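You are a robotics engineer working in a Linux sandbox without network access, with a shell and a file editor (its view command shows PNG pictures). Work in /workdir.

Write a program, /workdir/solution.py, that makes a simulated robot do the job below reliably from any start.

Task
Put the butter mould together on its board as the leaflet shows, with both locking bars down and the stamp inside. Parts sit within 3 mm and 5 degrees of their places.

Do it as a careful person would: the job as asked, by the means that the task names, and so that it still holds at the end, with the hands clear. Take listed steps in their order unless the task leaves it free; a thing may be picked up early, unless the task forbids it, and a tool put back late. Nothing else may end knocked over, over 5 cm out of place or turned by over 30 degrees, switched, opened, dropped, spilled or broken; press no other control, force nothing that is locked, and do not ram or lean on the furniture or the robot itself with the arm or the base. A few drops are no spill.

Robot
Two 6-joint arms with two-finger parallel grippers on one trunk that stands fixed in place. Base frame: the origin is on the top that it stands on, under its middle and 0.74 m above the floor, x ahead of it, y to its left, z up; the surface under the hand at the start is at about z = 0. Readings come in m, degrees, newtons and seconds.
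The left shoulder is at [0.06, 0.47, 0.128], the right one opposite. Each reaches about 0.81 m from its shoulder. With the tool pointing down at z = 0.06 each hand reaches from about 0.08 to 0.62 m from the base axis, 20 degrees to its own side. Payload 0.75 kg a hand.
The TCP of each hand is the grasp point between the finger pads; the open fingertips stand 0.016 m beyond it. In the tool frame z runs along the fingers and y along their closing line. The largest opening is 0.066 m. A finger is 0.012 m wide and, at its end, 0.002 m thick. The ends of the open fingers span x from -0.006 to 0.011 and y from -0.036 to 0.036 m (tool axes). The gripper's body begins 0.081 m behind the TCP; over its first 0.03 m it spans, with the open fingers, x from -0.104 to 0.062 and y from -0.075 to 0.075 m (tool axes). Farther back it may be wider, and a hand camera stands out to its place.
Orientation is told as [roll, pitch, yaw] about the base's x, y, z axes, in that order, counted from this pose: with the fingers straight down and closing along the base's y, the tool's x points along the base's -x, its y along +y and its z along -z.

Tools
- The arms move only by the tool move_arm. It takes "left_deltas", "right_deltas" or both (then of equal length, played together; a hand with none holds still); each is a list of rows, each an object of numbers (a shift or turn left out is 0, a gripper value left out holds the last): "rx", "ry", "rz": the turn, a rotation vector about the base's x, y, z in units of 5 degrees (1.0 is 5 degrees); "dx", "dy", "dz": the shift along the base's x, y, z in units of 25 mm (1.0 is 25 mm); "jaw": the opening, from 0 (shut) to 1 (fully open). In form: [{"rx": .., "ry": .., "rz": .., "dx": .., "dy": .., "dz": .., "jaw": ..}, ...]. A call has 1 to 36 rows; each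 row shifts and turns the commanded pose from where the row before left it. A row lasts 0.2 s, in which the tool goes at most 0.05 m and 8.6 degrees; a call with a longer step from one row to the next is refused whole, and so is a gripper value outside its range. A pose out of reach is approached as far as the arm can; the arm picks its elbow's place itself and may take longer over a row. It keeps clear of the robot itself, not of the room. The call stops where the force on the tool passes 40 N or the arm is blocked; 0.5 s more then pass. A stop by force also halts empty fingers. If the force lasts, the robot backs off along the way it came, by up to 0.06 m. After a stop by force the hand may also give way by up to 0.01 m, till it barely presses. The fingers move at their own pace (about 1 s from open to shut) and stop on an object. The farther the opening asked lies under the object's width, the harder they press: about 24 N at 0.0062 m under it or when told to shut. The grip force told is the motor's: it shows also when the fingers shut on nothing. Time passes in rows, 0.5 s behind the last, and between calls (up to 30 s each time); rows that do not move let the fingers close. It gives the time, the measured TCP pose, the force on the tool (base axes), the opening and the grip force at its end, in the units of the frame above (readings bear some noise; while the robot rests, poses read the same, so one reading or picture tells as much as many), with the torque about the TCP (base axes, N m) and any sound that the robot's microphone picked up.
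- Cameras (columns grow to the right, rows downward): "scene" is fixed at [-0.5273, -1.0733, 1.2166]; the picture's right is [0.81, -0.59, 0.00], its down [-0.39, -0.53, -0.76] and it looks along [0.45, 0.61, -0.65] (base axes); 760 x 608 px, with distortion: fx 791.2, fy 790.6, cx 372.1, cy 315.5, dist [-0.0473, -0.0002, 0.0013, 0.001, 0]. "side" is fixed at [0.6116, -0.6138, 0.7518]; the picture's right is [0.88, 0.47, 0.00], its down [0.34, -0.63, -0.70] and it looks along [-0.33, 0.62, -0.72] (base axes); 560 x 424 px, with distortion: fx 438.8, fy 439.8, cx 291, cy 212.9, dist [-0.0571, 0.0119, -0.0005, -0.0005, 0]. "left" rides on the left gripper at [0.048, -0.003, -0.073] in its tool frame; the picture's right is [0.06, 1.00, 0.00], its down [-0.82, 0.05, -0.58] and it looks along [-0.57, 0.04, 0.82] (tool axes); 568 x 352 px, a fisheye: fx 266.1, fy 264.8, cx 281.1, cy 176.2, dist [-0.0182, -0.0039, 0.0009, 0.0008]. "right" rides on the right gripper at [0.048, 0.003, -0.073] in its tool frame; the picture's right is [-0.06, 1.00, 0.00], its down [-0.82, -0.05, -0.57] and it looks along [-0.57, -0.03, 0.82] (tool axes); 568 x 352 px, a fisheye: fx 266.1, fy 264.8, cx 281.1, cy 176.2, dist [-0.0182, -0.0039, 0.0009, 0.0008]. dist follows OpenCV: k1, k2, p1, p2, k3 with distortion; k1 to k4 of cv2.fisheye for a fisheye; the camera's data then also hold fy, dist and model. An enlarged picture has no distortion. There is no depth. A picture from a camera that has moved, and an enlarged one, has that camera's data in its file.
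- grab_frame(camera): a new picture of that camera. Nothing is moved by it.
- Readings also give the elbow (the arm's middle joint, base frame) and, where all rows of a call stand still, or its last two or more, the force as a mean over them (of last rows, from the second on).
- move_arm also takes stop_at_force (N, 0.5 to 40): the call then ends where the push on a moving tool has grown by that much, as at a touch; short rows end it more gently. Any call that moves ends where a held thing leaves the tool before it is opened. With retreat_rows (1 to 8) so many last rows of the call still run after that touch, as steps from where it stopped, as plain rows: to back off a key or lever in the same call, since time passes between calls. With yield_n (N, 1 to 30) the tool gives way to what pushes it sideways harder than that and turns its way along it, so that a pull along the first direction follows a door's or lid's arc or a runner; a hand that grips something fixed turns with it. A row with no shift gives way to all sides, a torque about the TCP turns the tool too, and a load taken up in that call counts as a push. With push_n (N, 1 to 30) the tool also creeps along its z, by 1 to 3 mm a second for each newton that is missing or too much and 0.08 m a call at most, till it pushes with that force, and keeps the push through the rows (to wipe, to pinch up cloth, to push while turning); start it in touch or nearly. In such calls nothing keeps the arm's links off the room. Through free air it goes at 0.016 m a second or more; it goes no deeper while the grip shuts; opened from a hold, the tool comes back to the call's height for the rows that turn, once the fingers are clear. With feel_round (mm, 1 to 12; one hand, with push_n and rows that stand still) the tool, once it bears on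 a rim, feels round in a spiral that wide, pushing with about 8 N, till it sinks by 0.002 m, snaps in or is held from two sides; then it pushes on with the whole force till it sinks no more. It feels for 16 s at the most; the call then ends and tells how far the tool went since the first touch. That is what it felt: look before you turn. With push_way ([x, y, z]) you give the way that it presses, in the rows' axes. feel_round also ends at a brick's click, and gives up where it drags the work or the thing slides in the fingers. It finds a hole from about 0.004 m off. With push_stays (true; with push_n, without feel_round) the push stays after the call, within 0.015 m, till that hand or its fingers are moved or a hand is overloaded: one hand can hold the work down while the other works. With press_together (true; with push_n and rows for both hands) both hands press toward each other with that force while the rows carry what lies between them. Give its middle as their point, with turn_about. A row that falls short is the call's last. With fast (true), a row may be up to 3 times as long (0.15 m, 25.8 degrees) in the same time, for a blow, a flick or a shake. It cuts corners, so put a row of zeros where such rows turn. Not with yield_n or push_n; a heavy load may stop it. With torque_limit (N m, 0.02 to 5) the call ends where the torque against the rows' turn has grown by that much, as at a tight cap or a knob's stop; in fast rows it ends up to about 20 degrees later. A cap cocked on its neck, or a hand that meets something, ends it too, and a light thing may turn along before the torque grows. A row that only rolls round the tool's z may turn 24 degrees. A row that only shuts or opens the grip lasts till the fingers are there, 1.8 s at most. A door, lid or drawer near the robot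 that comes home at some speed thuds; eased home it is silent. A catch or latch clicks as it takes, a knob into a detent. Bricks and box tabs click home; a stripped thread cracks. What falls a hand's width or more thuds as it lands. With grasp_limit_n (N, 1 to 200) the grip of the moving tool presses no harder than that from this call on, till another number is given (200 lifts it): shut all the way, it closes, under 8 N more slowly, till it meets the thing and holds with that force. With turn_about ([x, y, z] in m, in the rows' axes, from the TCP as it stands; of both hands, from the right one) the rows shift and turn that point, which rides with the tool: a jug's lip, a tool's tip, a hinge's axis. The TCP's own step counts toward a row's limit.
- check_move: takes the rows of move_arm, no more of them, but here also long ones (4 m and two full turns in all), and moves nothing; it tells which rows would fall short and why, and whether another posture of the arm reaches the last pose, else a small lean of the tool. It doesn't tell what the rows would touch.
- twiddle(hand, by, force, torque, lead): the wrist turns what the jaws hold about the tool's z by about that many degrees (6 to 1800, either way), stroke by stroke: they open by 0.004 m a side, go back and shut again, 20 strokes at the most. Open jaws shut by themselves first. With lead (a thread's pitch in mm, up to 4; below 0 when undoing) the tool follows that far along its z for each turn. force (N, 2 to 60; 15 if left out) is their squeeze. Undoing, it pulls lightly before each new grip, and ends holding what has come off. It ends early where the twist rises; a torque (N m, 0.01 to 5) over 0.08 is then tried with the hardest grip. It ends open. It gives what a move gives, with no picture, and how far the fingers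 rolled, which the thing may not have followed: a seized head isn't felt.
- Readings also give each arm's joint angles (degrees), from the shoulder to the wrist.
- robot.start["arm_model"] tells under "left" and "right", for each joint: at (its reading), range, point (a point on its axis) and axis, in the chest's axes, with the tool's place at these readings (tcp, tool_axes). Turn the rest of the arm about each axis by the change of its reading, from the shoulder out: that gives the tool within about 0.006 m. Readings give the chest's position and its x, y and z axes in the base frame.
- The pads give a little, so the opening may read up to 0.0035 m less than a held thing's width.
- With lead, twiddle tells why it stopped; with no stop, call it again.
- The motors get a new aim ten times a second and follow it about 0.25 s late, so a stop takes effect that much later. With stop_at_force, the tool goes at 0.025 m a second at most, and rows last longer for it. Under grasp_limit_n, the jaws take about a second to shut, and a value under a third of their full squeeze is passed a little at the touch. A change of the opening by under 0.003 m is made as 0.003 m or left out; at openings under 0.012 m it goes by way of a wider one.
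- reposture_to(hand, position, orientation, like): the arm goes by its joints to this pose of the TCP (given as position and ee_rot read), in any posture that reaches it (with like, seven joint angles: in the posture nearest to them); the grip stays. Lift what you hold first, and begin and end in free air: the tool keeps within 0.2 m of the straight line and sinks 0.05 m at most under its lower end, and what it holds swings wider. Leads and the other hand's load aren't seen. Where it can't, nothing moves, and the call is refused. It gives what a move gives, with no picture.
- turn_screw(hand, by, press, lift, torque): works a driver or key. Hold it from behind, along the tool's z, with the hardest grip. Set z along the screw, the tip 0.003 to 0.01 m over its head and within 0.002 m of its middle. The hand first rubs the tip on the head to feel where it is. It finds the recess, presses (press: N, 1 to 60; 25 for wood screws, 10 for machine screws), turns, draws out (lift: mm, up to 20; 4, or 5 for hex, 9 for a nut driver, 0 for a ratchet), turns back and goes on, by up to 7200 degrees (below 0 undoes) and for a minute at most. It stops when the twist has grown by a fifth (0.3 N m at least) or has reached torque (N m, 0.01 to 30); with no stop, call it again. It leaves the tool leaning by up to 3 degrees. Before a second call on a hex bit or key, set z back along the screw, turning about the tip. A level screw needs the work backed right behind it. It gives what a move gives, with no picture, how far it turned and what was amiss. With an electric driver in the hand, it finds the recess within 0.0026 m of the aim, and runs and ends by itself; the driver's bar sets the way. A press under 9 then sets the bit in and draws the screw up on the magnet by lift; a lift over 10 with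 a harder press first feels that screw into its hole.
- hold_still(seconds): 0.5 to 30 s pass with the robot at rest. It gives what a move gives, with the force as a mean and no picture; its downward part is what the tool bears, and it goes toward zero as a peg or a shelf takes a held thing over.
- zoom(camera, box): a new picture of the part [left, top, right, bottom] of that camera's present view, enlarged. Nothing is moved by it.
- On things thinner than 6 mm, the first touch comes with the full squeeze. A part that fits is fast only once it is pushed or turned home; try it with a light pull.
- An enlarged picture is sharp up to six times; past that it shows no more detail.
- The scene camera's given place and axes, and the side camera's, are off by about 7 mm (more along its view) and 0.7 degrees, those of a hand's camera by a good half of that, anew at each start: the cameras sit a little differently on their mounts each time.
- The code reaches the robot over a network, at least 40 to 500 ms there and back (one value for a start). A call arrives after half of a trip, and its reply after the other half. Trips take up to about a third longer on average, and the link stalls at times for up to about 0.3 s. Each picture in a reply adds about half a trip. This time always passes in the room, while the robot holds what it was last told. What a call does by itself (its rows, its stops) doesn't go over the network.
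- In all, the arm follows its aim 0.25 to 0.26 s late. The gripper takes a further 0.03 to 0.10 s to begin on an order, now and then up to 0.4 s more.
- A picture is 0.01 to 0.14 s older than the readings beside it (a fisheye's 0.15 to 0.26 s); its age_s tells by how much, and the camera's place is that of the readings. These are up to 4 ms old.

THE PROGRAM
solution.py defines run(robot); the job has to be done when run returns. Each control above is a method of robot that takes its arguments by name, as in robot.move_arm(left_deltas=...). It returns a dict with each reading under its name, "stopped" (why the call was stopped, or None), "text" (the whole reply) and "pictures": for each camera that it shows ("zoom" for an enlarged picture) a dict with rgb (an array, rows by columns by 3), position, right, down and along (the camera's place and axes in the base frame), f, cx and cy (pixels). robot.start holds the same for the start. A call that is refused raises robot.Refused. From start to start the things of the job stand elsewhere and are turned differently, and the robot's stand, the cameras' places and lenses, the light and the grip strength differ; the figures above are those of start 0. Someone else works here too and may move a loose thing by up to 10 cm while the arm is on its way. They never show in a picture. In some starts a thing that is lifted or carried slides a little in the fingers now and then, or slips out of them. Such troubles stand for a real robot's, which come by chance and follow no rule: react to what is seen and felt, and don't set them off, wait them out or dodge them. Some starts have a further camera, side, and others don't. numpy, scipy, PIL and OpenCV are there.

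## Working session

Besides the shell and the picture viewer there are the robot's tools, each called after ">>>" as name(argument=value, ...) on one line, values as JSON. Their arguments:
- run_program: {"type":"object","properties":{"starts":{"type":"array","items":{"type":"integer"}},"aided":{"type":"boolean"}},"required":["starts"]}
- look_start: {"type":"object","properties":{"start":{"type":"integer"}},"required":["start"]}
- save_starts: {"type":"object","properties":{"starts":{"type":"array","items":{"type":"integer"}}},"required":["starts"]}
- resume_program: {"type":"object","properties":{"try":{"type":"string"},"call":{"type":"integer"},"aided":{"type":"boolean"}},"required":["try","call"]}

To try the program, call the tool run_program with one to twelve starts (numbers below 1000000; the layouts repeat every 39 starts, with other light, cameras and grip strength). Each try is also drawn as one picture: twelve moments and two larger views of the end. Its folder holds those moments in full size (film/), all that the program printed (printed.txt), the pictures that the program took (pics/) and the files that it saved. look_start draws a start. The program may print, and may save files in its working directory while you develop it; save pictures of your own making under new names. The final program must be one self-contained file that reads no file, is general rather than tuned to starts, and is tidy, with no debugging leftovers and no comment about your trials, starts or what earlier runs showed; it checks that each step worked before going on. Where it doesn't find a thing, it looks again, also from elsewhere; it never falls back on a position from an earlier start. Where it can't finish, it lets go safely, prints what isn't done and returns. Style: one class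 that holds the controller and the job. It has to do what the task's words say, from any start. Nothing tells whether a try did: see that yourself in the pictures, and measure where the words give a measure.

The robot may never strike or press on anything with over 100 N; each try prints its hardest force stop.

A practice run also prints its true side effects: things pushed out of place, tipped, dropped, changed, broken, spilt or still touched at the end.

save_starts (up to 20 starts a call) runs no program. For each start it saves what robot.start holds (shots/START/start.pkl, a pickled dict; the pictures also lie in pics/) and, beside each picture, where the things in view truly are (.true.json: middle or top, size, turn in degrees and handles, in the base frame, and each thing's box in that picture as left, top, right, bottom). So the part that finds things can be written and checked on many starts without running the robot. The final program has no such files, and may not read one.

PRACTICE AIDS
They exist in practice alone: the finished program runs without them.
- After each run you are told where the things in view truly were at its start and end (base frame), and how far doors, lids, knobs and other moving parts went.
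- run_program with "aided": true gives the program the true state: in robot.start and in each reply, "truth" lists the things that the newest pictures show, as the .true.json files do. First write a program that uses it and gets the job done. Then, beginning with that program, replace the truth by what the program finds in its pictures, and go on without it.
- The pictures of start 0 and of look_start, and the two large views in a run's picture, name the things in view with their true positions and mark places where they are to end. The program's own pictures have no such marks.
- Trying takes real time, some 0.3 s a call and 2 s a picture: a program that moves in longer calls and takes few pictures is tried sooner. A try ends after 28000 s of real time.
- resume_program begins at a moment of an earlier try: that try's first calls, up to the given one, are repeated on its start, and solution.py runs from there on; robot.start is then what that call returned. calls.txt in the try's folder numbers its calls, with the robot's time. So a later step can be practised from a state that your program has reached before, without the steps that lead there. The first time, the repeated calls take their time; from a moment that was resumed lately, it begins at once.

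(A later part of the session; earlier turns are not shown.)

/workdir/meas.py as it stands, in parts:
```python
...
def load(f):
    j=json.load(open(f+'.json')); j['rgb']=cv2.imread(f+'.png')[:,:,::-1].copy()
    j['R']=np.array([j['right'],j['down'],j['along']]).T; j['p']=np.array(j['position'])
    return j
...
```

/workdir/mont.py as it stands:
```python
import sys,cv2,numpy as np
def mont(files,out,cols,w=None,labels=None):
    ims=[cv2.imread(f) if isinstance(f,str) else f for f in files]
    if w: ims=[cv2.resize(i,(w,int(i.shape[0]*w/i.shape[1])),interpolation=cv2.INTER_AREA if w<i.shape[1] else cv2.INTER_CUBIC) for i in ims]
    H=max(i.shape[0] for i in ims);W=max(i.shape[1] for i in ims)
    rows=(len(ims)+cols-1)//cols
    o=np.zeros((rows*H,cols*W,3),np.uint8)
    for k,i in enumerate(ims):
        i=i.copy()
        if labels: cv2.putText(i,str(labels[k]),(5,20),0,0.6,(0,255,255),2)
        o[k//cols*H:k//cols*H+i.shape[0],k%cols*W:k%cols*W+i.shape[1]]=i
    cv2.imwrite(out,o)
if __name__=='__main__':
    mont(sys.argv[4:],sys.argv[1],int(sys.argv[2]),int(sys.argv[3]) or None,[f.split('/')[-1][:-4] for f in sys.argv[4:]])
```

```bash
cd /workdir; d=$(ls -d runs/* | tail -1); cat $d/printed.txt | cut -c1-200; python3 -c "
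import pickle
from mont import *
L=pickle.load(open('$d/log.pkl','rb'))[0]
mont([l['pic']['rgb'][:,:,::-1] for l in L[:35]],'m.png',7,280,range(35))
mont([l['pic']['rgb'][:,:,::-1] for l in L[35:]],'m2.png',5,380,range(35,70))
"
```

```text
rel [ 0.024  -0.1847 -0.1622] [-0.5 -0.9 16.1] t 2.8 [0.3092, 0.1276, 0.1559] [0.8, 0.0, 15.9] [-1.9, 1.9, -0.2] [54.1, 13.9, 0.0, 85.5, -0.3, 81.3, 70.0] 0.066 None
zoom 0 left [0, 0, 568, 352] 132.4 283.8 283.8 (568, 568, 3)
zoom 1 left [100, 0, 468, 176] 265.0 276.6 421.9 (568, 568, 3)
zoom 2 left [120, 0, 448, 140] 316.1 276.5 460.1 (568, 568, 3)
zoom 3 left [140, 0, 430, 200] 375.2 273.6 439.7 (568, 568, 3)
zoom 4 left [180, 0, 390, 140] 559.0 271.5 563.2 (568, 568, 3)
-60 is not a number from 0 to 352
-100 is not a number from 0 to 352
zoom 5 scene [np.float64(306.71719741885164), np.float64(107.58237351453127), np.float64(560.6485703681439), np.float64(310.727471873965)] 2322.8 198.2 622.9 (607, 760, 3)
zoom 6 side [np.float64(202.0105194619947), np.float64(131.54341198722005), np.float64(304.6408926849389), np.float64(213.64771056557538)] 2779.3 474.9 419.5 (420, 560, 3)
rel [ 0.   -0.   -0.03] [-0.  0.  0.] t 5.3 [0.311, 0.1248, 0.1297] [0.0, -0.3, 15.9] [-0.5, 0.7, 1.7] [54.1, 15.1, 0.0, 89.0, -0.3, 75.9, 70.0] 0.066 None
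zoom 7 left [0, 0, 568, 352] 132.4 283.8 283.8 (568, 568, 3)
zoom 8 left [120, 0, 448, 140] 316.1 276.5 460.1 (568, 568, 3)
zoom 9 scene [np.float64(307.6637171892631), np.float64(119.97982937305147), np.float64(557.9190307569477), np.float64(320.1840802271992)] 2348.3 199.2 593.3 (607, 760, 3)
rel [-0.  0.  0.] [-0. -0. 44.] t 8.0 [0.3084, 0.1268, 0.1273] [0.6, -1.3, 59.8] [-1.6, 2.2, -1.4] [54.5, 15.4, 0.0, 89.0, -0.9, 76.7, 114.5] 0.066 None
zoom 10 left [0, 0, 568, 352] 132.4 283.8 283.8 (568, 568, 3)
zoom 11 left [120, 0, 448, 140] 316.1 276.5 460.1 (568, 568, 3)
zoom 12 scene [np.float64(307.6637171892631), np.float64(119.97982937305147), np.float64(557.9190307569477), np.float64(320.1840802271992)] 2348.3 199.2 593.3 (607, 760, 3)
rel [-0.  0.  0.] [-0. -0. 46.] t 10.6 [0.3077, 0.1254, 0.1273] [-0.1, -2.0, 105.7] [-1.0, 2.8, -1.0] [54.6, 16.0, 0.0, 88.1, -0.7, 77.7, 160.5] 0.066 None
zoom 13 left [0, 0, 568, 352] 132.4 283.8 283.8 (568, 568, 3)
zoom 14 left [120, 0, 448, 140] 316.1 276.5 460.1 (568, 568, 3)
zoom 15 scene [np.float64(307.6637171892631), np.float64(119.97982937305147), np.float64(557.9190307569477), np.float64(320.1840802271992)] 2348.3 199.2 593.3 (607, 760, 3)
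rel [-0.  0.  0.] [   0.    0. -136.] t 15.6 [0.3081, 0.122, 0.1241] [0.1, 0.8, -29.9] [0.9, -2.1, -0.1] [54.4, 16.0, 0.0, 88.7, 0.3, 76.1, 24.3] 0.066 None
zoom 16 left [0, 0, 568, 352] 132.4 283.8 283.8 (568, 568, 3)
zoom 17 left [120, 0, 448, 140] 316.1 276.5 460.1 (568, 568, 3)
zoom 18 scene [np.float64(307.6637171892631), np.float64(119.97982937305147), np.float64(557.9190307569477), np.float64(320.1840802271992)] 2348.3 199.2 593.3 (607, 760, 3)
rel [-0.  0.  0.] [  0.  -0. -44.] t 18.2 [0.3079, 0.1228, 0.1236] [-0.9, 0.6, -73.8] [0.9, -1.0, 0.1] [54.2, 16.0, 0.0, 88.9, 0.6, 76.0, -19.8] 0.066 None
zoom 19 left [0, 0, 568, 352] 132.4 283.8 283.8 (568, 568, 3)
zoom 20 left [120, 0, 448, 140] 316.1 276.5 460.1 (568, 568, 3)
zoom 21 scene [np.float64(307.6637171892631), np.float64(119.97982937305147), np.float64(557.9190307569477), np.float64(320.1840802271992)] 2348.3 199.2 593.3 (607, 760, 3)
rel [-0.     0.079  0.03 ] [-0.  0. 90.] t 22.0 [0.3081, 0.1991, 0.1564] [0.7, -0.1, 15.2] [2.0, -2.3, -0.2] [47.8, 3.4, 0.0, 99.7, -0.4, 77.5, 63.0] 0.066 None
rel [-0.11  0.1  -0.03] [ 0. -0. -2.] t 24.2 [0.2014, 0.3018, 0.1321] [0.4, -0.4, 13.8] [1.4, -1.6, -0.4] [50.4, -23.3, 0.0, 131.8, -0.5, 71.7, 64.3] 0.066 None
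zoom 22 left [0, 0, 568, 352] 132.4 283.8 283.8 (568, 568, 3)
zoom 23 left [120, 0, 448, 140] 316.1 276.5 460.1 (568, 568, 3)
rel [0.027 0.067 0.   ] [ 0.  0. 90.] t 27.9 [0.2258, 0.3683, 0.1325] [-0.1, -1.3, 103.6] [1.1, -0.2, 0.3] [32.5, -28.2, 0.0, 135.3, -1.0, 73.7, 136.3] 0.066 None
zoom 24 left [0, 0, 568, 352] 132.4 283.8 283.8 (568, 568, 3)
zoom 25 left [120, 0, 448, 140] 316.1 276.5 460.1 (568, 568, 3)
rel [-0.  0.  0.] [-0. -0.  0.] t 29.8 [0.2255, 0.3687, 0.1324] [0.0, -1.4, 103.6] [0.4, -1.8, 0.0] [32.5, -28.2, 0.0, 135.4, -1.0, 73.8, 136.3] 0.033 None
rel [0 0 0] [0 0 0] t 31.2 [0.2254, 0.3688, 0.1324] [0.0, -1.4, 103.6] [-0.4, -0.8, 0.2] [32.5, -28.3, 0.0, 135.4, -1.0, 73.8, 136.3] 0.033 None
zoom 26 left [180, 60, 390, 200] 628.4 271.9 412.4 (568, 568, 3)
rel [0. 0. 0.] [-0. -0.  0.] t 32.9 [0.2252, 0.3691, 0.1329] [-0.1, -1.2, 103.7] [0.1, -1.5, 0.3] [32.4, -28.5, 0.0, 135.4, -1.0, 73.8, 136.3] 0.0 None
rel [0 0 0] [0 0 0] t 34.3 [0.2251, 0.3692, 0.1328] [-0.1, -1.2, 103.7] [0.7, -1.1, 0.9] [32.4, -28.5, 0.0, 135.5, -0.9, 73.8, 136.3] 0.0 None
zoom 27 left [180, 60, 390, 200] 628.4 271.9 412.4 (568, 568, 3)
rel [0. 0. 0.] [ 0. -0.  0.] t 36.4 [0.225, 0.3693, 0.1326] [-0.1, -1.2, 103.7] [0.4, 0.3, 0.2] [32.4, -28.5, 0.0, 135.5, -0.9, 73.8, 136.4] 0.066 None
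rel [0 0 0] [0 0 0] t 37.9 [0.225, 0.3693, 0.1325] [-0.1, -1.2, 103.7] [0.1, -0.2, 0.3] [32.4, -28.5, 0.0, 135.5, -0.9, 73.8, 136.4] 0.066 None
zoom 28 left [180, 60, 390, 200] 628.4 271.9 412.4 (568, 568, 3)
rel [-0.1345  0.2694 -0.0919] [ 0.2 -1.2  8.6] t 41.3 [0.2582, -0.2044, 0.1085] [-0.9, -0.3, 8.8] [-0.8, -1.8, 0.6] [53.7, -0.3, 0.0, 113.9, -0.8, 66.9, 45.2] 0.066 None
zoom 29 right [0, 0, 568, 352] 132.4 283.8 283.8 (568, 568, 3)
zoom 30 right [120, 0, 448, 140] 316.1 276.5 460.1 (568, 568, 3)
rel [-0.01 -0.1  -0.03] [ 0. -0. 81.] t 44.7 [0.2492, -0.2989, 0.081] [0.7, -0.4, 89.9] [1.1, 1.1, -0.8] [41.5, -11.6, 0.0, 132.3, 0.9, 59.5, -48.9] 0.066 None
zoom 31 right [0, 0, 568, 352] 132.4 283.8 283.8 (568, 568, 3)
zoom 32 right [120, 0, 448, 140] 316.1 276.5 460.1 (568, 568, 3)
rel [-0.05  0.1   0.05] [ -0.  -0. -90.] t 48.4 [0.1985, -0.2058, 0.1302] [-0.9, -0.5, -0.1] [-0.9, -2.3, -0.7] [62.8, -7.7, 0.0, 117.9, -0.9, 70.5, 63.2] 0.066 None
zoom 33 right [0, 0, 568, 352] 132.4 283.8 283.8 (568, 568, 3)
zoom 34 right [120, 0, 448, 140] 316.1 276.5 460.1 (568, 568, 3)
rel [ 0.15 -0.25  0.12] [ 0.  0. -0.] t 51.9 [0.3465, -0.449, 0.253] [-0.2, 0.1, 0.2] [-2.0, -0.4, -1.7] [4.3, -13.4, 0.0, 99.8, -0.2, 93.8, 4.1] 0.066 None
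rel [0.123 0.133 0.12 ] [  -0.   -0. -104.] t 55.4 [0.3487, 0.5008, 0.2483] [-0.7, 0.3, 0.0] [-0.4, 0.2, -2.1] [-6.5, -12.7, 0.0, 100.0, 0.6, 93.2, -6.5] 0.066 None
zoom 35 scene [np.float64(312.1806791005379), np.float64(218.95536541083553), np.float64(538.7947860297626), np.float64(400.2466509542153)] 2603.0 203.6 325.2 (607, 760, 3)
zoom 36 side [np.float64(207.90936093751282), np.float64(174.25233314543866), np.float64(304.9099899762273), np.float64(251.85283637641024)] 2962.6 474.0 212.2 (420, 560, 3)
zoom 37 scene [np.float64(177.2976892132393), np.float64(278.70125959853897), np.float64(382.19375150742474), np.float64(442.6181094338873)] 2884.7 722.7 138.8 (607, 760, 3)
zoom 38 side [np.float64(155.2647813140263), np.float64(208.7284731093691), np.float64(241.62972981918713), np.float64(277.82043191349777)] 3295.7 846.3 29.6 (420, 560, 3)
zoom 39 scene [np.float64(349.63267542281824), np.float64(426.003097143331), np.float64(423.0634031162932), np.float64(484.747679298111)] 8038.4 237.4 -1130.5 (607, 760, 3)
zoom 40 side [np.float64(233.94330197139465), np.float64(261.7853922860423), np.float64(263.5078104968099), np.float64(285.43699910637446)] 8169.5 927.7 -693.7 (420, 560, 3)
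zoom 41 scene [np.float64(494.1656580277463), np.float64(461.95671109327765), np.float64(636.4746419579749), np.float64(575.8038982374605)] 4094.8 -634.8 -762.3 (607, 760, 3)
zoom 42 side [np.float64(293.6322017298621), np.float64(263.9284804927652), np.float64(348.99325291741854), np.float64(308.2173214428103)] 5058.1 4.1 -466.6 (420, 560, 3)
zoom 43 scene [np.float64(205.82850933217918), np.float64(160.0155963214674), np.float64(383.98533900765193), np.float64(302.5410600618456)] 3326.0 713.4 664.1 (607, 760, 3)
zoom 44 side [np.float64(154.552107039703), np.float64(155.17487049912768), np.float64(233.74509909173054), np.float64(218.52926414074972)] 3609.0 929.9 385.6 (420, 560, 3)
zoom 45 scene [np.float64(452.0655392887357), np.float64(449.3189803696273), np.float64(527.1162222284291), np.float64(509.35952672138205)] 7853.3 -800.0 -1340.7 (607, 760, 3)
zoom 46 side [np.float64(275.7178410781167), np.float64(264.18341900586046), np.float64(305.3840408282471), np.float64(287.9163788059648)] 8169.5 294.5 -731.3 (420, 560, 3)
zoom 47 scene [np.float64(436.23213637445383), np.float64(349.97229306658755), np.float64(563.9570564363679), np.float64(452.15222911611875)] 4593.5 -368.8 -196.6 (607, 760, 3)
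zoom 48 side [np.float64(265.5760800425567), np.float64(224.9255623849944), np.float64(317.8528134475417), np.float64(266.74694910898234)] 5435.3 279.9 -111.1 (420, 560, 3)
zoom 49 scene [np.float64(294.2443313426099), np.float64(153.0709445662965), np.float64(373.1254899131812), np.float64(216.1758714227536)] 7482.3 750.4 1558.9 (607, 760, 3)
zoom 50 side [np.float64(190.0464958542051), np.float64(149.0254858963938), np.float64(225.5254078653747), np.float64(177.4086155053295)] 8120.2 1531.1 956.3 (420, 560, 3)
zoom 51 scene [np.float64(391.2039871080195), np.float64(36.96310302607287), 760, np.float64(343.1469927902625)] 1519.0 -21.2 553.1 (607, 760, 3)
zoom 52 side [np.float64(234.0181774595811), np.float64(89.2813908389908), np.float64(395.1765311506398), np.float64(218.2080737918378)] 1763.2 203.0 403.4 (420, 560, 3)
```

View /workdir/m.png

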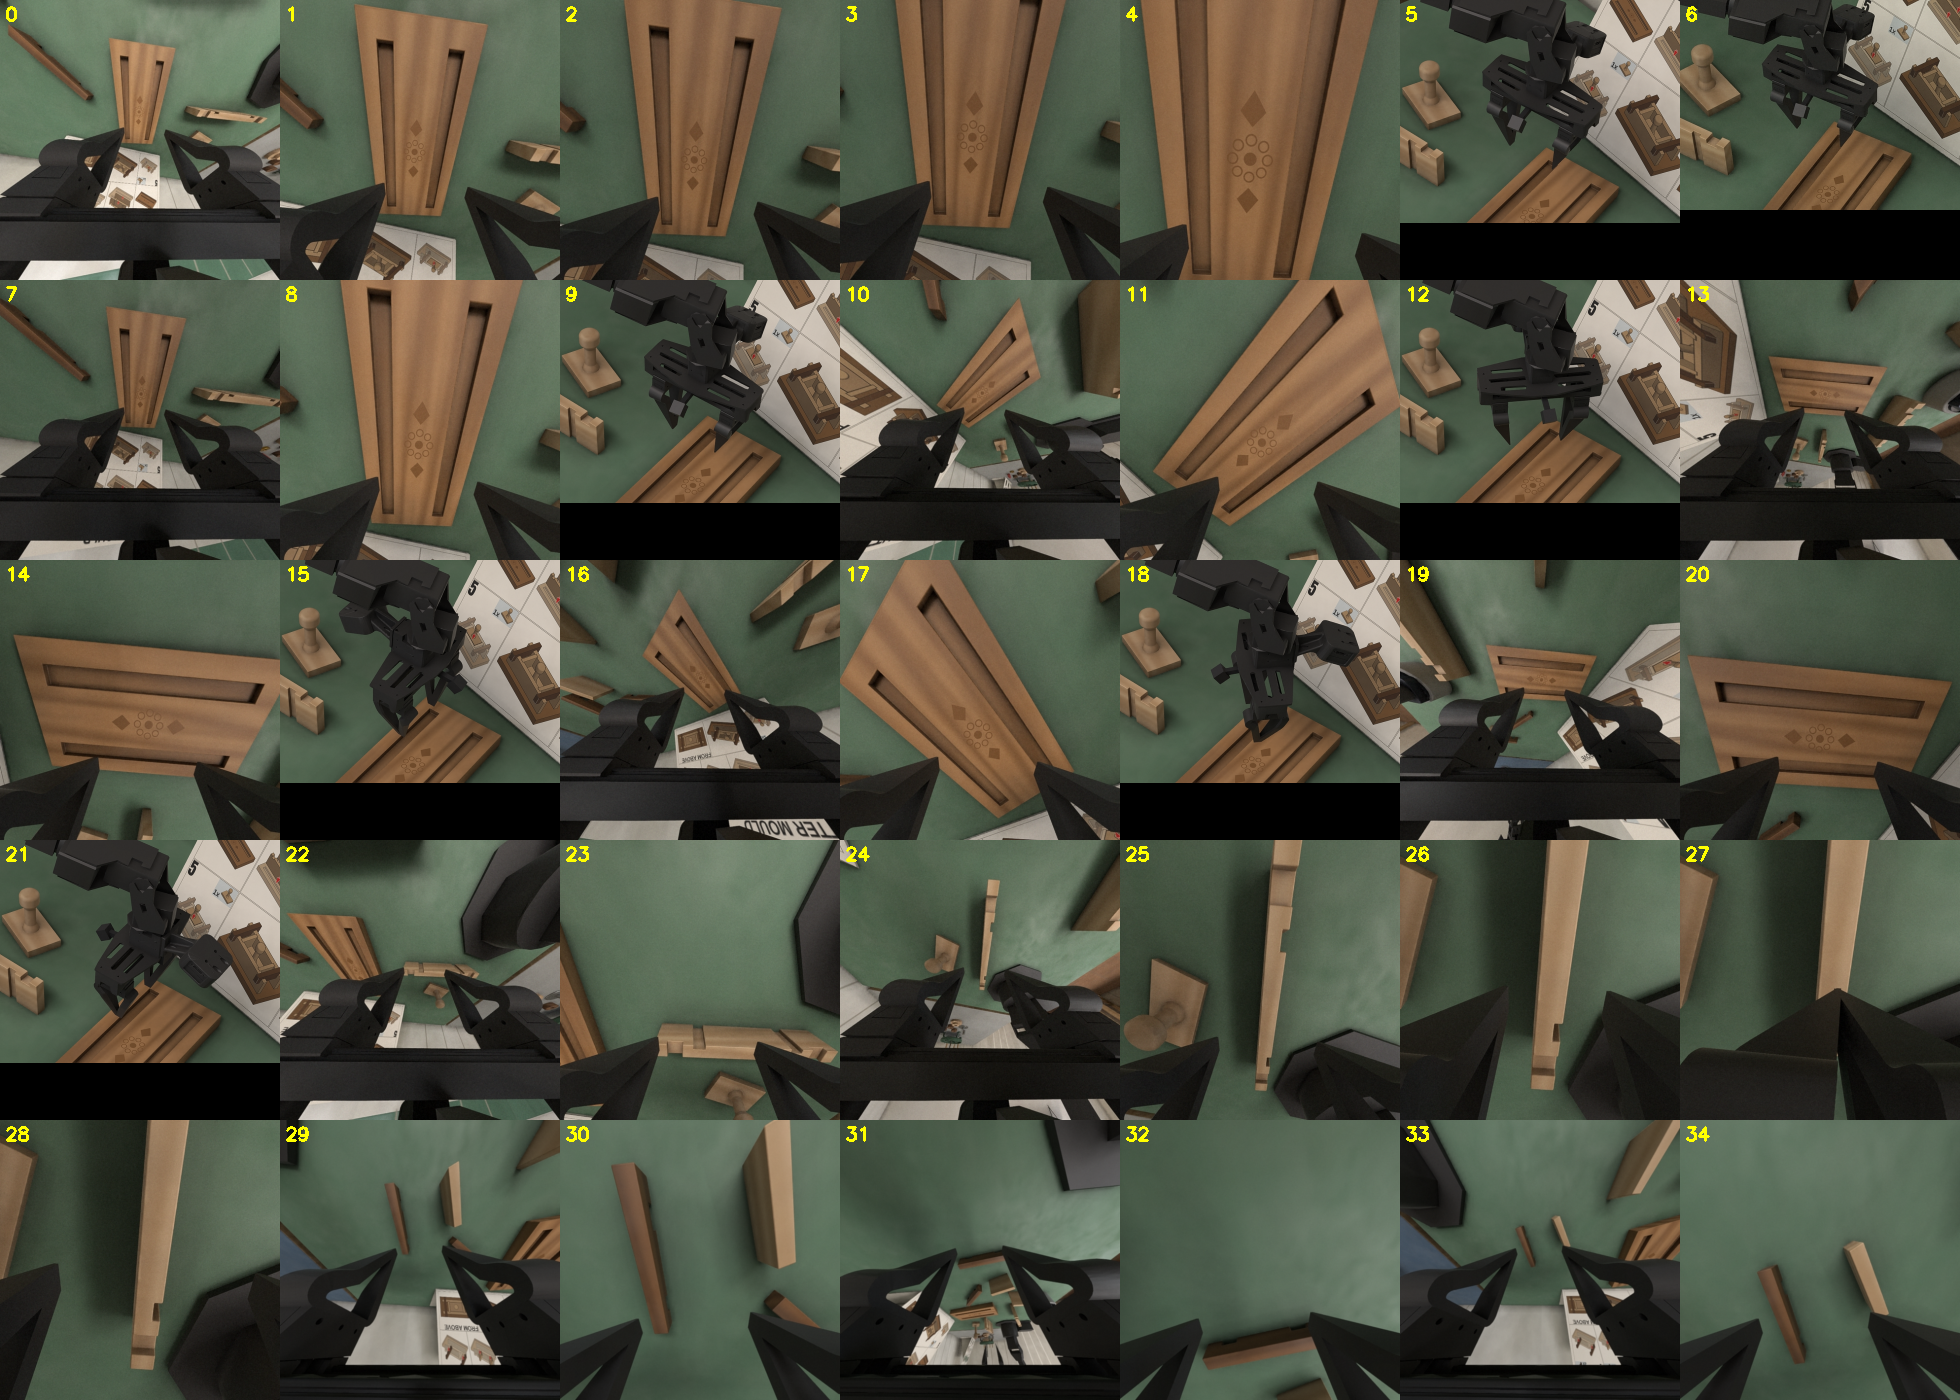

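View /workdir/m2.png

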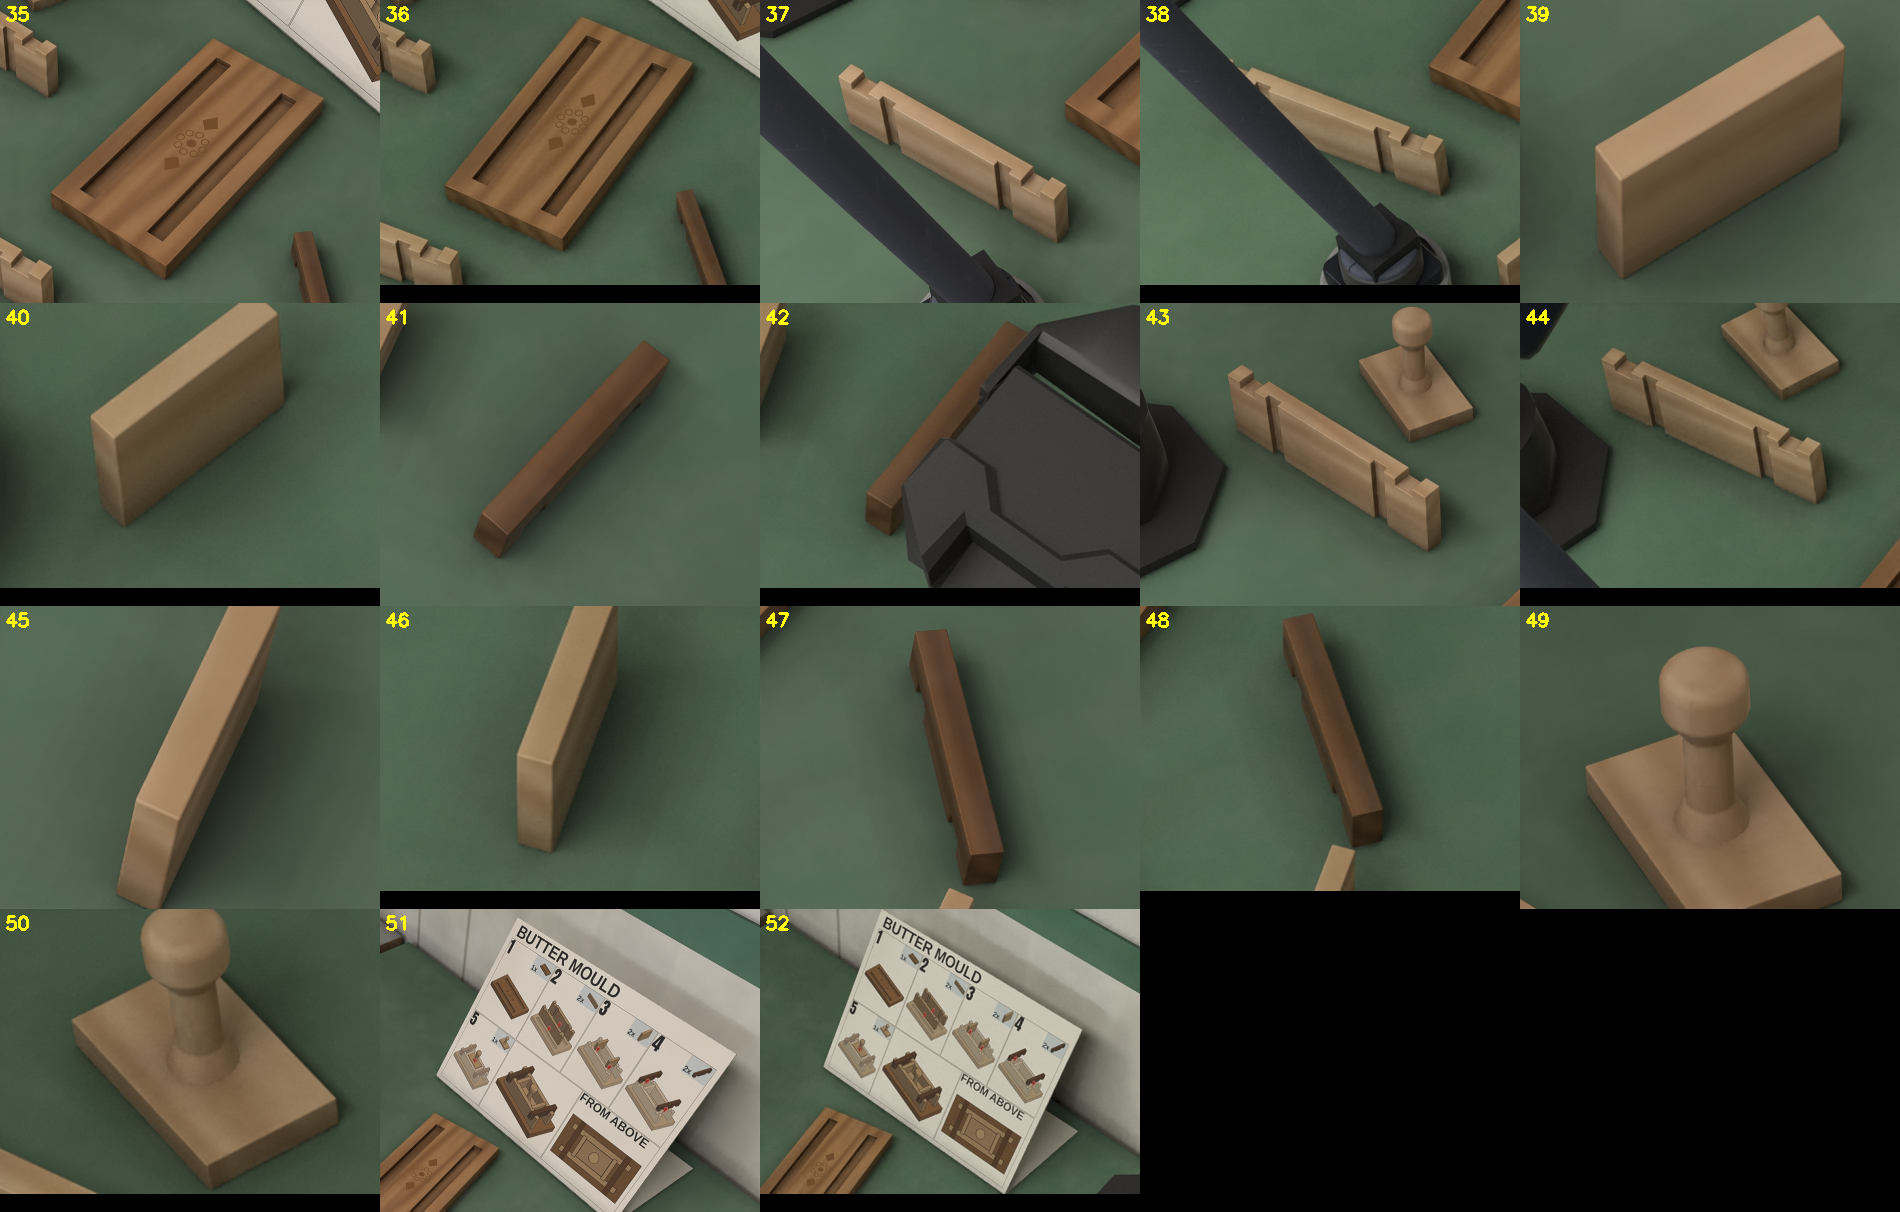

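```bash
cd /workdir; cat > vis.py <<'E'
import itertools
from types import SimpleNamespace as Bag
import cv2
import numpy as np
from scipy.spatial.transform import Rotation

MM = 0.001
DEG = np.pi / 180
DOWN = np.diag([-1.0, 1.0, -1.0, 1.0])
# Size (length, thickness, height) and cut-outs (x, y and z ranges, mirrored by the signs), in mm.
SHAPES = {
    "board": ((250, 130, 22), [((-105.7, 105.7), (s * 29.3, s * 46.7), (14, 22)) for s in (-1, 1)]),
    "side": ((210, 16, 60), [cut for s in (-1, 1) for cut in (
        ((s * 49.4, s * 62.6), (3, 8), (0, 60)), ((s * 74.3, s * 91.7), (-8, 8), (52, 60)))]),
    "end": ((69, 12, 52), []),
    "bar": ((128, 16, 28), [((s * 29.3, s * 46.7), (-8, 8), (0, 8)) for s in (-1, 1)]),
    "stamp": ((97, 58, 12), []),
}
HANDLE = [(13, 12, 19), (9, 19, 62), (16, 62, 84)]
BEVEL = 0.8 * MM

def pose(xyz=(0, 0, 0), turn=(0, 0, 0)):
    T = np.eye(4)
    T[:3, :3] = Rotation.from_rotvec(turn).as_matrix()
    T[:3, 3] = xyz
    return T

def inv(T):
    out = np.eye(4)
    out[:3, :3] = T[:3, :3].T
    out[:3, 3] = -T[:3, :3].T @ T[:3, 3]
    return out

def carry(T, points):
    return points @ T[:3, :3].T + T[:3, 3]

def gap(A, B):
    """Shift and turn of pose B, told in the axes of pose A."""
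    D = inv(A) @ B
    return np.r_[D[:3, 3], Rotation.from_matrix(D[:3, :3]).as_rotvec()]

def spread(shift, turn):
    return np.r_[np.broadcast_to(shift, 3) * MM, np.broadcast_to(turn, 3) * DEG]

class V:
    def __init__(self):
        self.models = {kind: self.build_model(kind) for kind in SHAPES}

    @staticmethod
    def build_model(kind):
        size, cuts = SHAPES[kind]
        lo, hi = np.array([-size[0] / 2, -size[1] / 2, 0]), np.array([size[0] / 2, size[1] / 2, size[2]])
        cuts = [np.sort(cut, axis=1) for cut in cuts]
        grid = [np.unique([lo[a], hi[a]] + [v for cut in cuts for v in cut[a]]) for a in range(3)]
        mids = np.stack(np.meshgrid(*[(g[1:] + g[:-1]) / 2 for g in grid], indexing="ij"), -1)
        full = np.ones(mids.shape[:3], bool)
        for cut in cuts:
            full &= ~((mids > cut[:, 0]) & (mids < cut[:, 1])).all(-1)
        boxes = [[[g[i] for g, i in zip(grid, cell)], [g[i + 1] for g, i in zip(grid, cell)]] for cell in np.argwhere(full)]
        padded = np.pad(full, 1)
        rows, axes = [], np.eye(3)
        for a in range(3):
            b, c = (a + 1) % 3, (a + 2) % 3
            cells = padded.transpose(a, b, c)
            for j, k in itertools.product(range(len(grid[b])), range(len(grid[c]))):
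                at = 0
                for key, run in itertools.groupby(tuple(q.ravel()) for q in cells[1:-1, j:j + 2, k:k + 2]):
                    start, at = at, at + len(list(run))
                    if sum(key) not in (1, 3):
                        continue
                    convex = sum(key) == 1
                    odd = key.index(convex)
                    sb, sc = (np.array([odd // 2, odd % 2]) * 2 - 1) * (-1 if convex else 1)
                    ends = grid[a][start] + 1.5, grid[a][at] - 1.5
                    count = max(2, int((ends[1] - ends[0]) / 2))
                    edge = rows[-1][-1] + 1 if rows else 0
                    for t in np.linspace(*ends, count):
                        point = axes[a] * t + axes[b] * grid[b][j] + axes[c] * grid[c][k]
                        rows.append(np.r_[point * MM, axes[a], axes[b] * sb, axes[c] * sc, convex, edge])
        if kind == "stamp":
            boxes += [[[-r, -r, z0], [r, r, z1]] for r, z0, z1 in HANDLE]
        rows = np.array(rows)
        return Bag(size=np.array(size) * MM, boxes=np.array(boxes) * MM, point=rows[:, :3], along=rows[:, 3:6],
                   face1=rows[:, 6:9], face2=rows[:, 9:12], convex=rows[:, 12] > 0, edge=rows[:, 13].astype(int))

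    @staticmethod
    def make_view(picture, eye):
        rgb = cv2.GaussianBlur(picture["rgb"].astype(np.float32), (0, 0), 0.7)
        r, g, b = cv2.split(rgb)
        soft = cv2.GaussianBlur(rgb, (0, 0), 1.0)
        sr, sg, sb = cv2.split(soft)
        red, blue = (sr - sg) / (sr + sg + 6), (sg - sb) / (sg + sb + 6)
        wood = (red > 0.03) & (red + blue > 0.13)
        table = (red < -0.06) & (blue > 0.0)
        grey = (np.abs(red) < 0.05) & (red + blue < 0.09) & (sg < 75)
        robot = cv2.dilate(cv2.morphologyEx(grey.astype(np.uint8), cv2.MORPH_OPEN, np.ones((5, 5))), np.ones((7, 7)))
        return Bag(eye=eye, f=picture["f"], centre=np.array([picture["cx"], picture["cy"]]), rgb=picture["rgb"],
                   size=np.array(rgb.shape[1::-1]), tones=cv2.merge([(r + g + b) / 3, 1.5 * (r - g)]),
                   wood=wood, table=table, robot=robot > 0)

    @staticmethod
    def project(view, points):
        local = carry(inv(view.eye.T), points)
        return local[..., :2] / np.maximum(local[..., 2:], 1e-3) * view.f + view.centre, local

    def ray_hits(self, origin, points, parts):
        """Where the rays from origin through the points first enter a part (1 is at the point), and last leave one."""
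        first, last = np.full(len(points), np.inf), np.zeros(len(points))
        for part in parts:
            back = inv(part.T)
            o = carry(back, origin)
            step = 1 / (carry(back, points) - o + 1e-12)
            boxes = self.models[part.kind].boxes
            a, b = (boxes[:, 0].min(0) - o) * step, (boxes[:, 1].max(0) - o) * step
            near = np.flatnonzero(np.minimum(a, b).max(1) < np.maximum(a, b).min(1))
            a, b = (boxes[:, 0, None] - o) * step[near], (boxes[:, 1, None] - o) * step[near]
            enter, leave = np.minimum(a, b).max(2), np.maximum(a, b).min(2)
            hit = (enter < leave) & (enter > 0)
            first[near] = np.minimum(first[near], np.where(hit, enter, np.inf).min(0))
            last[near] = np.maximum(last[near], np.where(hit, leave, 0).max(0))
        return first, last

    def visible_edges(self, view, part, parts):
        m, R, origin = self.models[part.kind], part.T[:3, :3], view.eye.T[:3, 3]
        point = carry(part.T, m.point)
        uv, local = self.project(view, point)
        sight = origin - point
        reach = np.linalg.norm(sight, axis=1)
        sight /= reach[:, None]
        n1, n2 = m.face1 @ R.T, m.face2 @ R.T
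        c1, c2 = (n1 * sight).sum(1), (n2 * sight).sum(1)
        keep = np.where(m.convex, np.maximum(c1, c2) > 0, np.minimum(c1, c2) > 0)
        keep &= (local[:, 2] > 0.02) & (uv > 6).all(1) & (uv < view.size - 7).all(1)
        keep = np.flatnonzero(keep)
        keep = keep[~view.robot[uv[keep, 1].astype(int), uv[keep, 0].astype(int)]]
        point, sight, reach, n1, n2, c1, c2, local = (x[keep] for x in (point, sight, reach, n1, n2, c1, c2, local))
        across = np.cross(m.along[keep] @ R.T, sight)
        slant = np.linalg.norm(across, axis=1)
        across /= slant[:, None] + 1e-9
        across *= np.where(((n1 + n2) * across).sum(1) < 0, -1, 1)[:, None]
        outline = m.convex[keep] & (np.minimum(c1, c2) <= 0)
        pixel = reach / view.f
        first, last = self.ray_hits(origin, point + across * (outline * 2.5 * pixel)[:, None], parts)
        seen = self.ray_hits(origin, point + (n1 + n2) * 0.1 * MM, parts)[0] > 1 - 0.3 * MM / reach
        seen &= (first > 1 - 1.5 * MM / reach) & (slant > 0.25)
        rounding = np.where(outline[:, None], across, (n1 + n2) / np.sqrt(2)) - n1 - n2
        point = point + BEVEL * rounding * m.convex[keep, None]
        normal = (across @ view.eye.T[:3, :3])[:, :2]
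        normal /= np.linalg.norm(normal, axis=1, keepdims=True) + 1e-9
        return Bag(point=carry(inv(part.T), point[seen]), normal=normal[seen], outline=outline[seen], edge=m.edge[keep][seen],
                   free=(outline & (last == 0))[seen], scale=(view.f / local[:, 2])[seen], index=keep[seen],
                   convex=m.convex[keep][seen], grazing=np.minimum(np.abs(c1), np.abs(c2))[seen])

    def find_edges(self, view, part, parts, span):
        """Looks across each visible model edge for the step in the picture; span is in pixels."""
        e = self.visible_edges(view, part, parts)
        if len(e.point) == 0:
            return None
        uv = self.project(view, carry(part.T, e.point))[0]
        steps = np.arange(-np.ceil(span) - 2, np.ceil(span) + 2.01, 0.5)
        line = uv[:, None] + steps[:, None] * e.normal[:, None]
        tangent = e.normal[:, None, ::-1] * [1, -1]
        profile = sum(cv2.remap(view.tones, (line + k * tangent).astype(np.float32), None, cv2.INTER_LINEAR,
                                borderMode=cv2.BORDER_REPLICATE) for k in (-1.5, 0, 1.5)) / 3
        slope = (profile[:, 3:] + profile[:, 2:-1] - profile[:, 1:-2] - profile[:, :-3]) / 2
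        steps = (steps[3:] + steps[:-3]) / 2
        strength = np.where(e.free[:, None], np.maximum(-slope[..., 1], 0), np.linalg.norm(slope, axis=2))
        mid, at = strength[:, 1:-1], steps[1:-1]
        peak = (mid >= strength[:, :-2]) & (mid > strength[:, 2:]) & (mid > 2.0)
        best = (peak * np.minimum(mid, 25) * np.exp(-(at / span) ** 2)).argmax(1)
        rows = np.arange(len(best))
        a, b, c = (strength[rows, best + k] for k in range(3))
        e.offset = at[best] + 0.25 * (a - c) / np.minimum(a - 2 * b + c, -1e-6)
        e.found = peak[rows, best] & (np.abs(e.offset) <= span)
        e.strength = b
        e.target = uv + e.normal * e.offset[:, None]
        e.uv = uv
        return e

    def adjust(self, views, parts, bodies, ties, spans, others=()):
        """Moves the bodies (cameras, parts) till model edges lie on the pictures' edges and the ties are kept."""
        column = {id(body): 6 * k for k, body in enumerate(bodies)}
        size = 6 * len(bodies)
        for span in spans:
            matches = [(view, part, self.find_edges(view, part, list(parts) + list(others), span)) for view in views for part in parts]
            matches = [match for match in matches if match[2] is not None]
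            for step in range(4):
                H, g = np.eye(size) * 1e-6, np.zeros(size)
                for view, part, e in matches:
                    world = carry(part.T, e.point)
                    uv, local = self.project(view, world)
                    e.miss = ((uv - e.target) * e.normal).sum(1)
                    use = e.found & (e.free if span > 4 else True)
                    slope = np.c_[e.normal, -(e.normal * local[:, :2]).sum(1) / local[:, 2]] * (view.f / local[:, 2:])
                    J = np.zeros((len(uv), size))
                    if id(view.eye) in column:
                        J[:, column[id(view.eye)]:][:, :6] = -np.c_[slope, np.cross(local, slope)]
                    if id(part) in column:
                        own = slope @ view.eye.T[:3, :3].T @ part.T[:3, :3]
                        J[:, column[id(part)]:][:, :6] = np.c_[own, np.cross(e.point, own)]
                    sigma = np.hypot(0.3, 0.12 * MM * e.scale) * np.where(e.outline, 1, 2) + 0.1 * max(span - 3, 0)
                    width = np.maximum(1.5 * sigma, span / (1 + step) / 2)
                    share = np.sqrt(np.maximum(np.bincount(e.edge)[e.edge], 4))
                    weight = use * np.minimum(e.strength / 8, 1) / sigma ** 2 / share / (1 + (e.miss / width) ** 2) ** 2
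                    H += J.T @ (J * weight[:, None])
                    g += J.T @ (weight * e.miss)
                for body, base, expected, sigma in ties:
                    home = expected if base is None else base.T @ expected
                    J = np.zeros((6, size))
                    turn = home[:3, :3].T @ body.T[:3, :3]
                    if id(body) in column:
                        J[:, column[id(body)]:][:, :6] = np.kron(np.eye(2), turn)
                    if id(base) in column:
                        lever = carry(inv(base.T), body.T[:3, 3])
                        block = np.kron(np.eye(2), -expected[:3, :3].T)
                        block[:3, 3:] = -expected[:3, :3].T @ np.cross(np.eye(3), lever).T
                        J[:, column[id(base)]:][:, :6] = block
                    J /= sigma[:, None]
                    H += J.T @ J
                    g += J.T @ (gap(home, body.T) / sigma)
                move = -np.linalg.solve(H, g)
                for body, delta in zip(bodies, move.reshape(-1, 6)):
                    body.T = body.T @ pose(delta[:3], delta[3:])
        self.cov = np.linalg.inv(H)
        return matches
E
cat > dbg.py <<'E'
import numpy as np,cv2,pickle
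from vis import *
KIND={'mould board':'board','grooved mould side':'side','mould end':'end','notched locking bar':'bar','butter stamp':'stamp'}
def truth_parts(truth):
    out=[]
    for t in truth:
        if t['name'] in KIND:
            k=KIND[t['name']]
            out.append(Bag(kind=k,T=pose((*t['centre'][:2],t['foot_top_z'][0]),(0,0,(t['yaw']+(90 if k in('end','bar') else 0))*DEG))))
    return out
def camT(p):
    T=np.eye(4);u,_,vt=np.linalg.svd(np.array([p['right'],p['down'],p['along']]).T);T[:3,:3]=u@vt;T[:3,3]=p['position'];return T
def draw(v,view,parts,s=2,span=3):
    im=cv2.resize(view.rgb[:,:,::-1],None,fx=s,fy=s,interpolation=cv2.INTER_CUBIC)
    im=np.clip(im*1.3,0,255).astype('u1')
    for p in parts:
        e=v.find_edges(view,p,parts,span)
        if e is None: continue
        for uv,o,f,fr in zip(e.uv,e.offset,e.found,e.free):
            c=(0,0,255) if not f else (0,255,255) if abs(o)>1 else (255,255,0) if fr else (0,255,0)
            cv2.circle(im,tuple(np.round(((uv+.5)*s-.5)*8).astype(int)),6,c,-1,cv2.LINE_AA,3)
    return im
def fmt(g): return '[%6.2f %6.2f %6.2f | %5.2f %5.2f %5.2f]'%(*(g[:3]/MM),*(g[3:]/DEG))
E
cat > t1.py <<'E'
from dbg import *
from mont import mont
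import time
L,truth,start=pickle.load(open('runs/006_start31/log.pkl','rb'))
v=V(); parts=truth_parts(truth)
eyes={c:Bag(T=camT(start['pictures'][c])) for c in('scene','side')}
views=[v.make_view(l['pic'],eyes[l['cam']]) for l in L[35:51]]
ties=[(e,None,e.T.copy(),spread(7,.7)) for e in eyes.values()]+[(p,None,p.T.copy(),spread((.3,.3,.01),(.01,.01,1))) for p in parts]
t=time.time()
v.adjust(views[:4],parts,list(eyes.values()),ties,[60,40,20,10])
M=v.adjust(views,parts,list(eyes.values())+parts,ties,[20,10,5,4,4,3])
print(time.time()-t)
for b,_,T,_ in ties: print(getattr(b,'kind','eye'),fmt(gap(T,b.T)))
mont([draw(v,views[i],parts,1,4) for i in(0,2,4,6,12,14)],'m.png',3,660)
pickle.dump((parts,eyes),open('fit31.pkl','wb'))
for k in SHAPES:
    print(k)
    D={}
    for view,part,e in M:
        if part.kind==k:
            m=v.models[k]
            for ed in np.unique(e.edge):
                s=(e.edge==ed)&e.found
                if s.sum()>=2 and e.outline[s][0]: 
                    D.setdefault(ed,[]).append(np.median(-e.miss[s]/e.scale[s])/MM)
    print('  '.join('%s%s:%.2f'%('xyz'[m.along[m.edge==ed][0].argmax()],np.round(m.point[m.edge==ed].mean(0)/MM).astype(int).tolist(),np.mean(d)) for ed,d in sorted(D.items())))
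E
python3 t1.py
```

```text
2.0482239723205566
eye [ -1.68   1.57  -0.82 |  0.04  0.05  0.40]
eye [ -0.80   0.73   3.30 | -0.39  0.05 -0.58]
board [  0.23  -0.16  -0.00 |  0.00 -0.00 -0.43]
side [  0.54  -0.03   0.00 | -0.00 -0.00  0.26]
end [ -0.00  -0.00  -0.00 |  0.00 -0.00  0.15]
bar [ -0.12  -0.02  -0.00 |  0.00 -0.00 -0.39]
side [ -0.48  -0.18  -0.00 | -0.00 -0.00 -0.03]
end [ -0.19  -0.32  -0.00 | -0.00 -0.00 -0.23]
bar [ -0.01  -0.20  -0.00 | -0.00  0.00  0.32]
stamp [ -0.25  -0.17   0.00 | -0.00 -0.00  0.02]
board
x[0, -65, 22]:0.04  x[0, -29, 22]:0.08  x[0, 47, 22]:0.11  x[0, 65, 0]:0.01  y[125, 0, 0]:-0.07  y[-125, 0, 22]:0.01  y[106, -38, 22]:-0.05  y[106, 38, 22]:0.04  z[-125, 65, 11]:-0.03  z[125, -65, 11]:0.01
side
x[-83, -8, 52]:0.08  x[83, -8, 52]:0.04  x[-98, -8, 60]:0.06  x[0, -8, 60]:0.06  x[98, -8, 60]:0.03  x[-56, 3, 0]:0.04  x[56, 3, 0]:0.02  x[-84, 8, 0]:0.00  x[0, 8, 0]:0.01  x[84, 8, 0]:-0.03  y[-105, 0, 0]:-0.07  y[-49, 6, 0]:-0.06  y[63, 6, 0]:-0.09  y[-92, 0, 60]:0.16  y[-63, 6, 60]:0.07  y[49, 6, 60]:0.08  y[74, 0, 60]:0.18  y[105, 0, 60]:0.08  z[-105, -8, 30]:0.00  z[-92, 8, 56]:-0.12  z[-74, -8, 56]:0.07  z[-63, 8, 30]:0.04  z[49, 8, 30]:-0.01  z[74, 8, 56]:0.10  z[92, -8, 56]:0.04  z[105, 8, 30]:0.00
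end
x[0, -6, 0]:0.02  x[0, 6, 52]:0.05  y[-34, 0, 0]:0.00  y[34, 0, 52]:0.06  z[-34, 6, 26]:0.01  z[34, -6, 26]:-0.00
bar
x[0, -8, 28]:-0.04  x[-55, 8, 0]:-0.07  x[0, 8, 0]:-0.02  x[55, 8, 0]:-0.02  x[-38, 8, 8]:-0.45  x[38, 8, 8]:-0.41  y[-64, 0, 0]:-0.11  y[64, 0, 0]:-0.04  y[-64, 0, 28]:-0.02  y[64, 0, 28]:0.00  z[-64, -8, 14]:-0.07  z[-64, 8, 14]:-0.02  z[-47, 8, 4]:-0.08  z[-29, 8, 4]:0.02  z[29, 8, 4]:0.02  z[47, 8, 4]:0.02  z[64, -8, 14]:-0.04  z[64, 8, 14]:-0.08
stamp
x[0, -29, 0]:0.04  x[0, 29, 12]:0.74  y[48, 0, 0]:-0.01  y[-48, 0, 12]:1.48  z[-48, -29, 6]:-0.01  z[48, 29, 6]:-0.11
```

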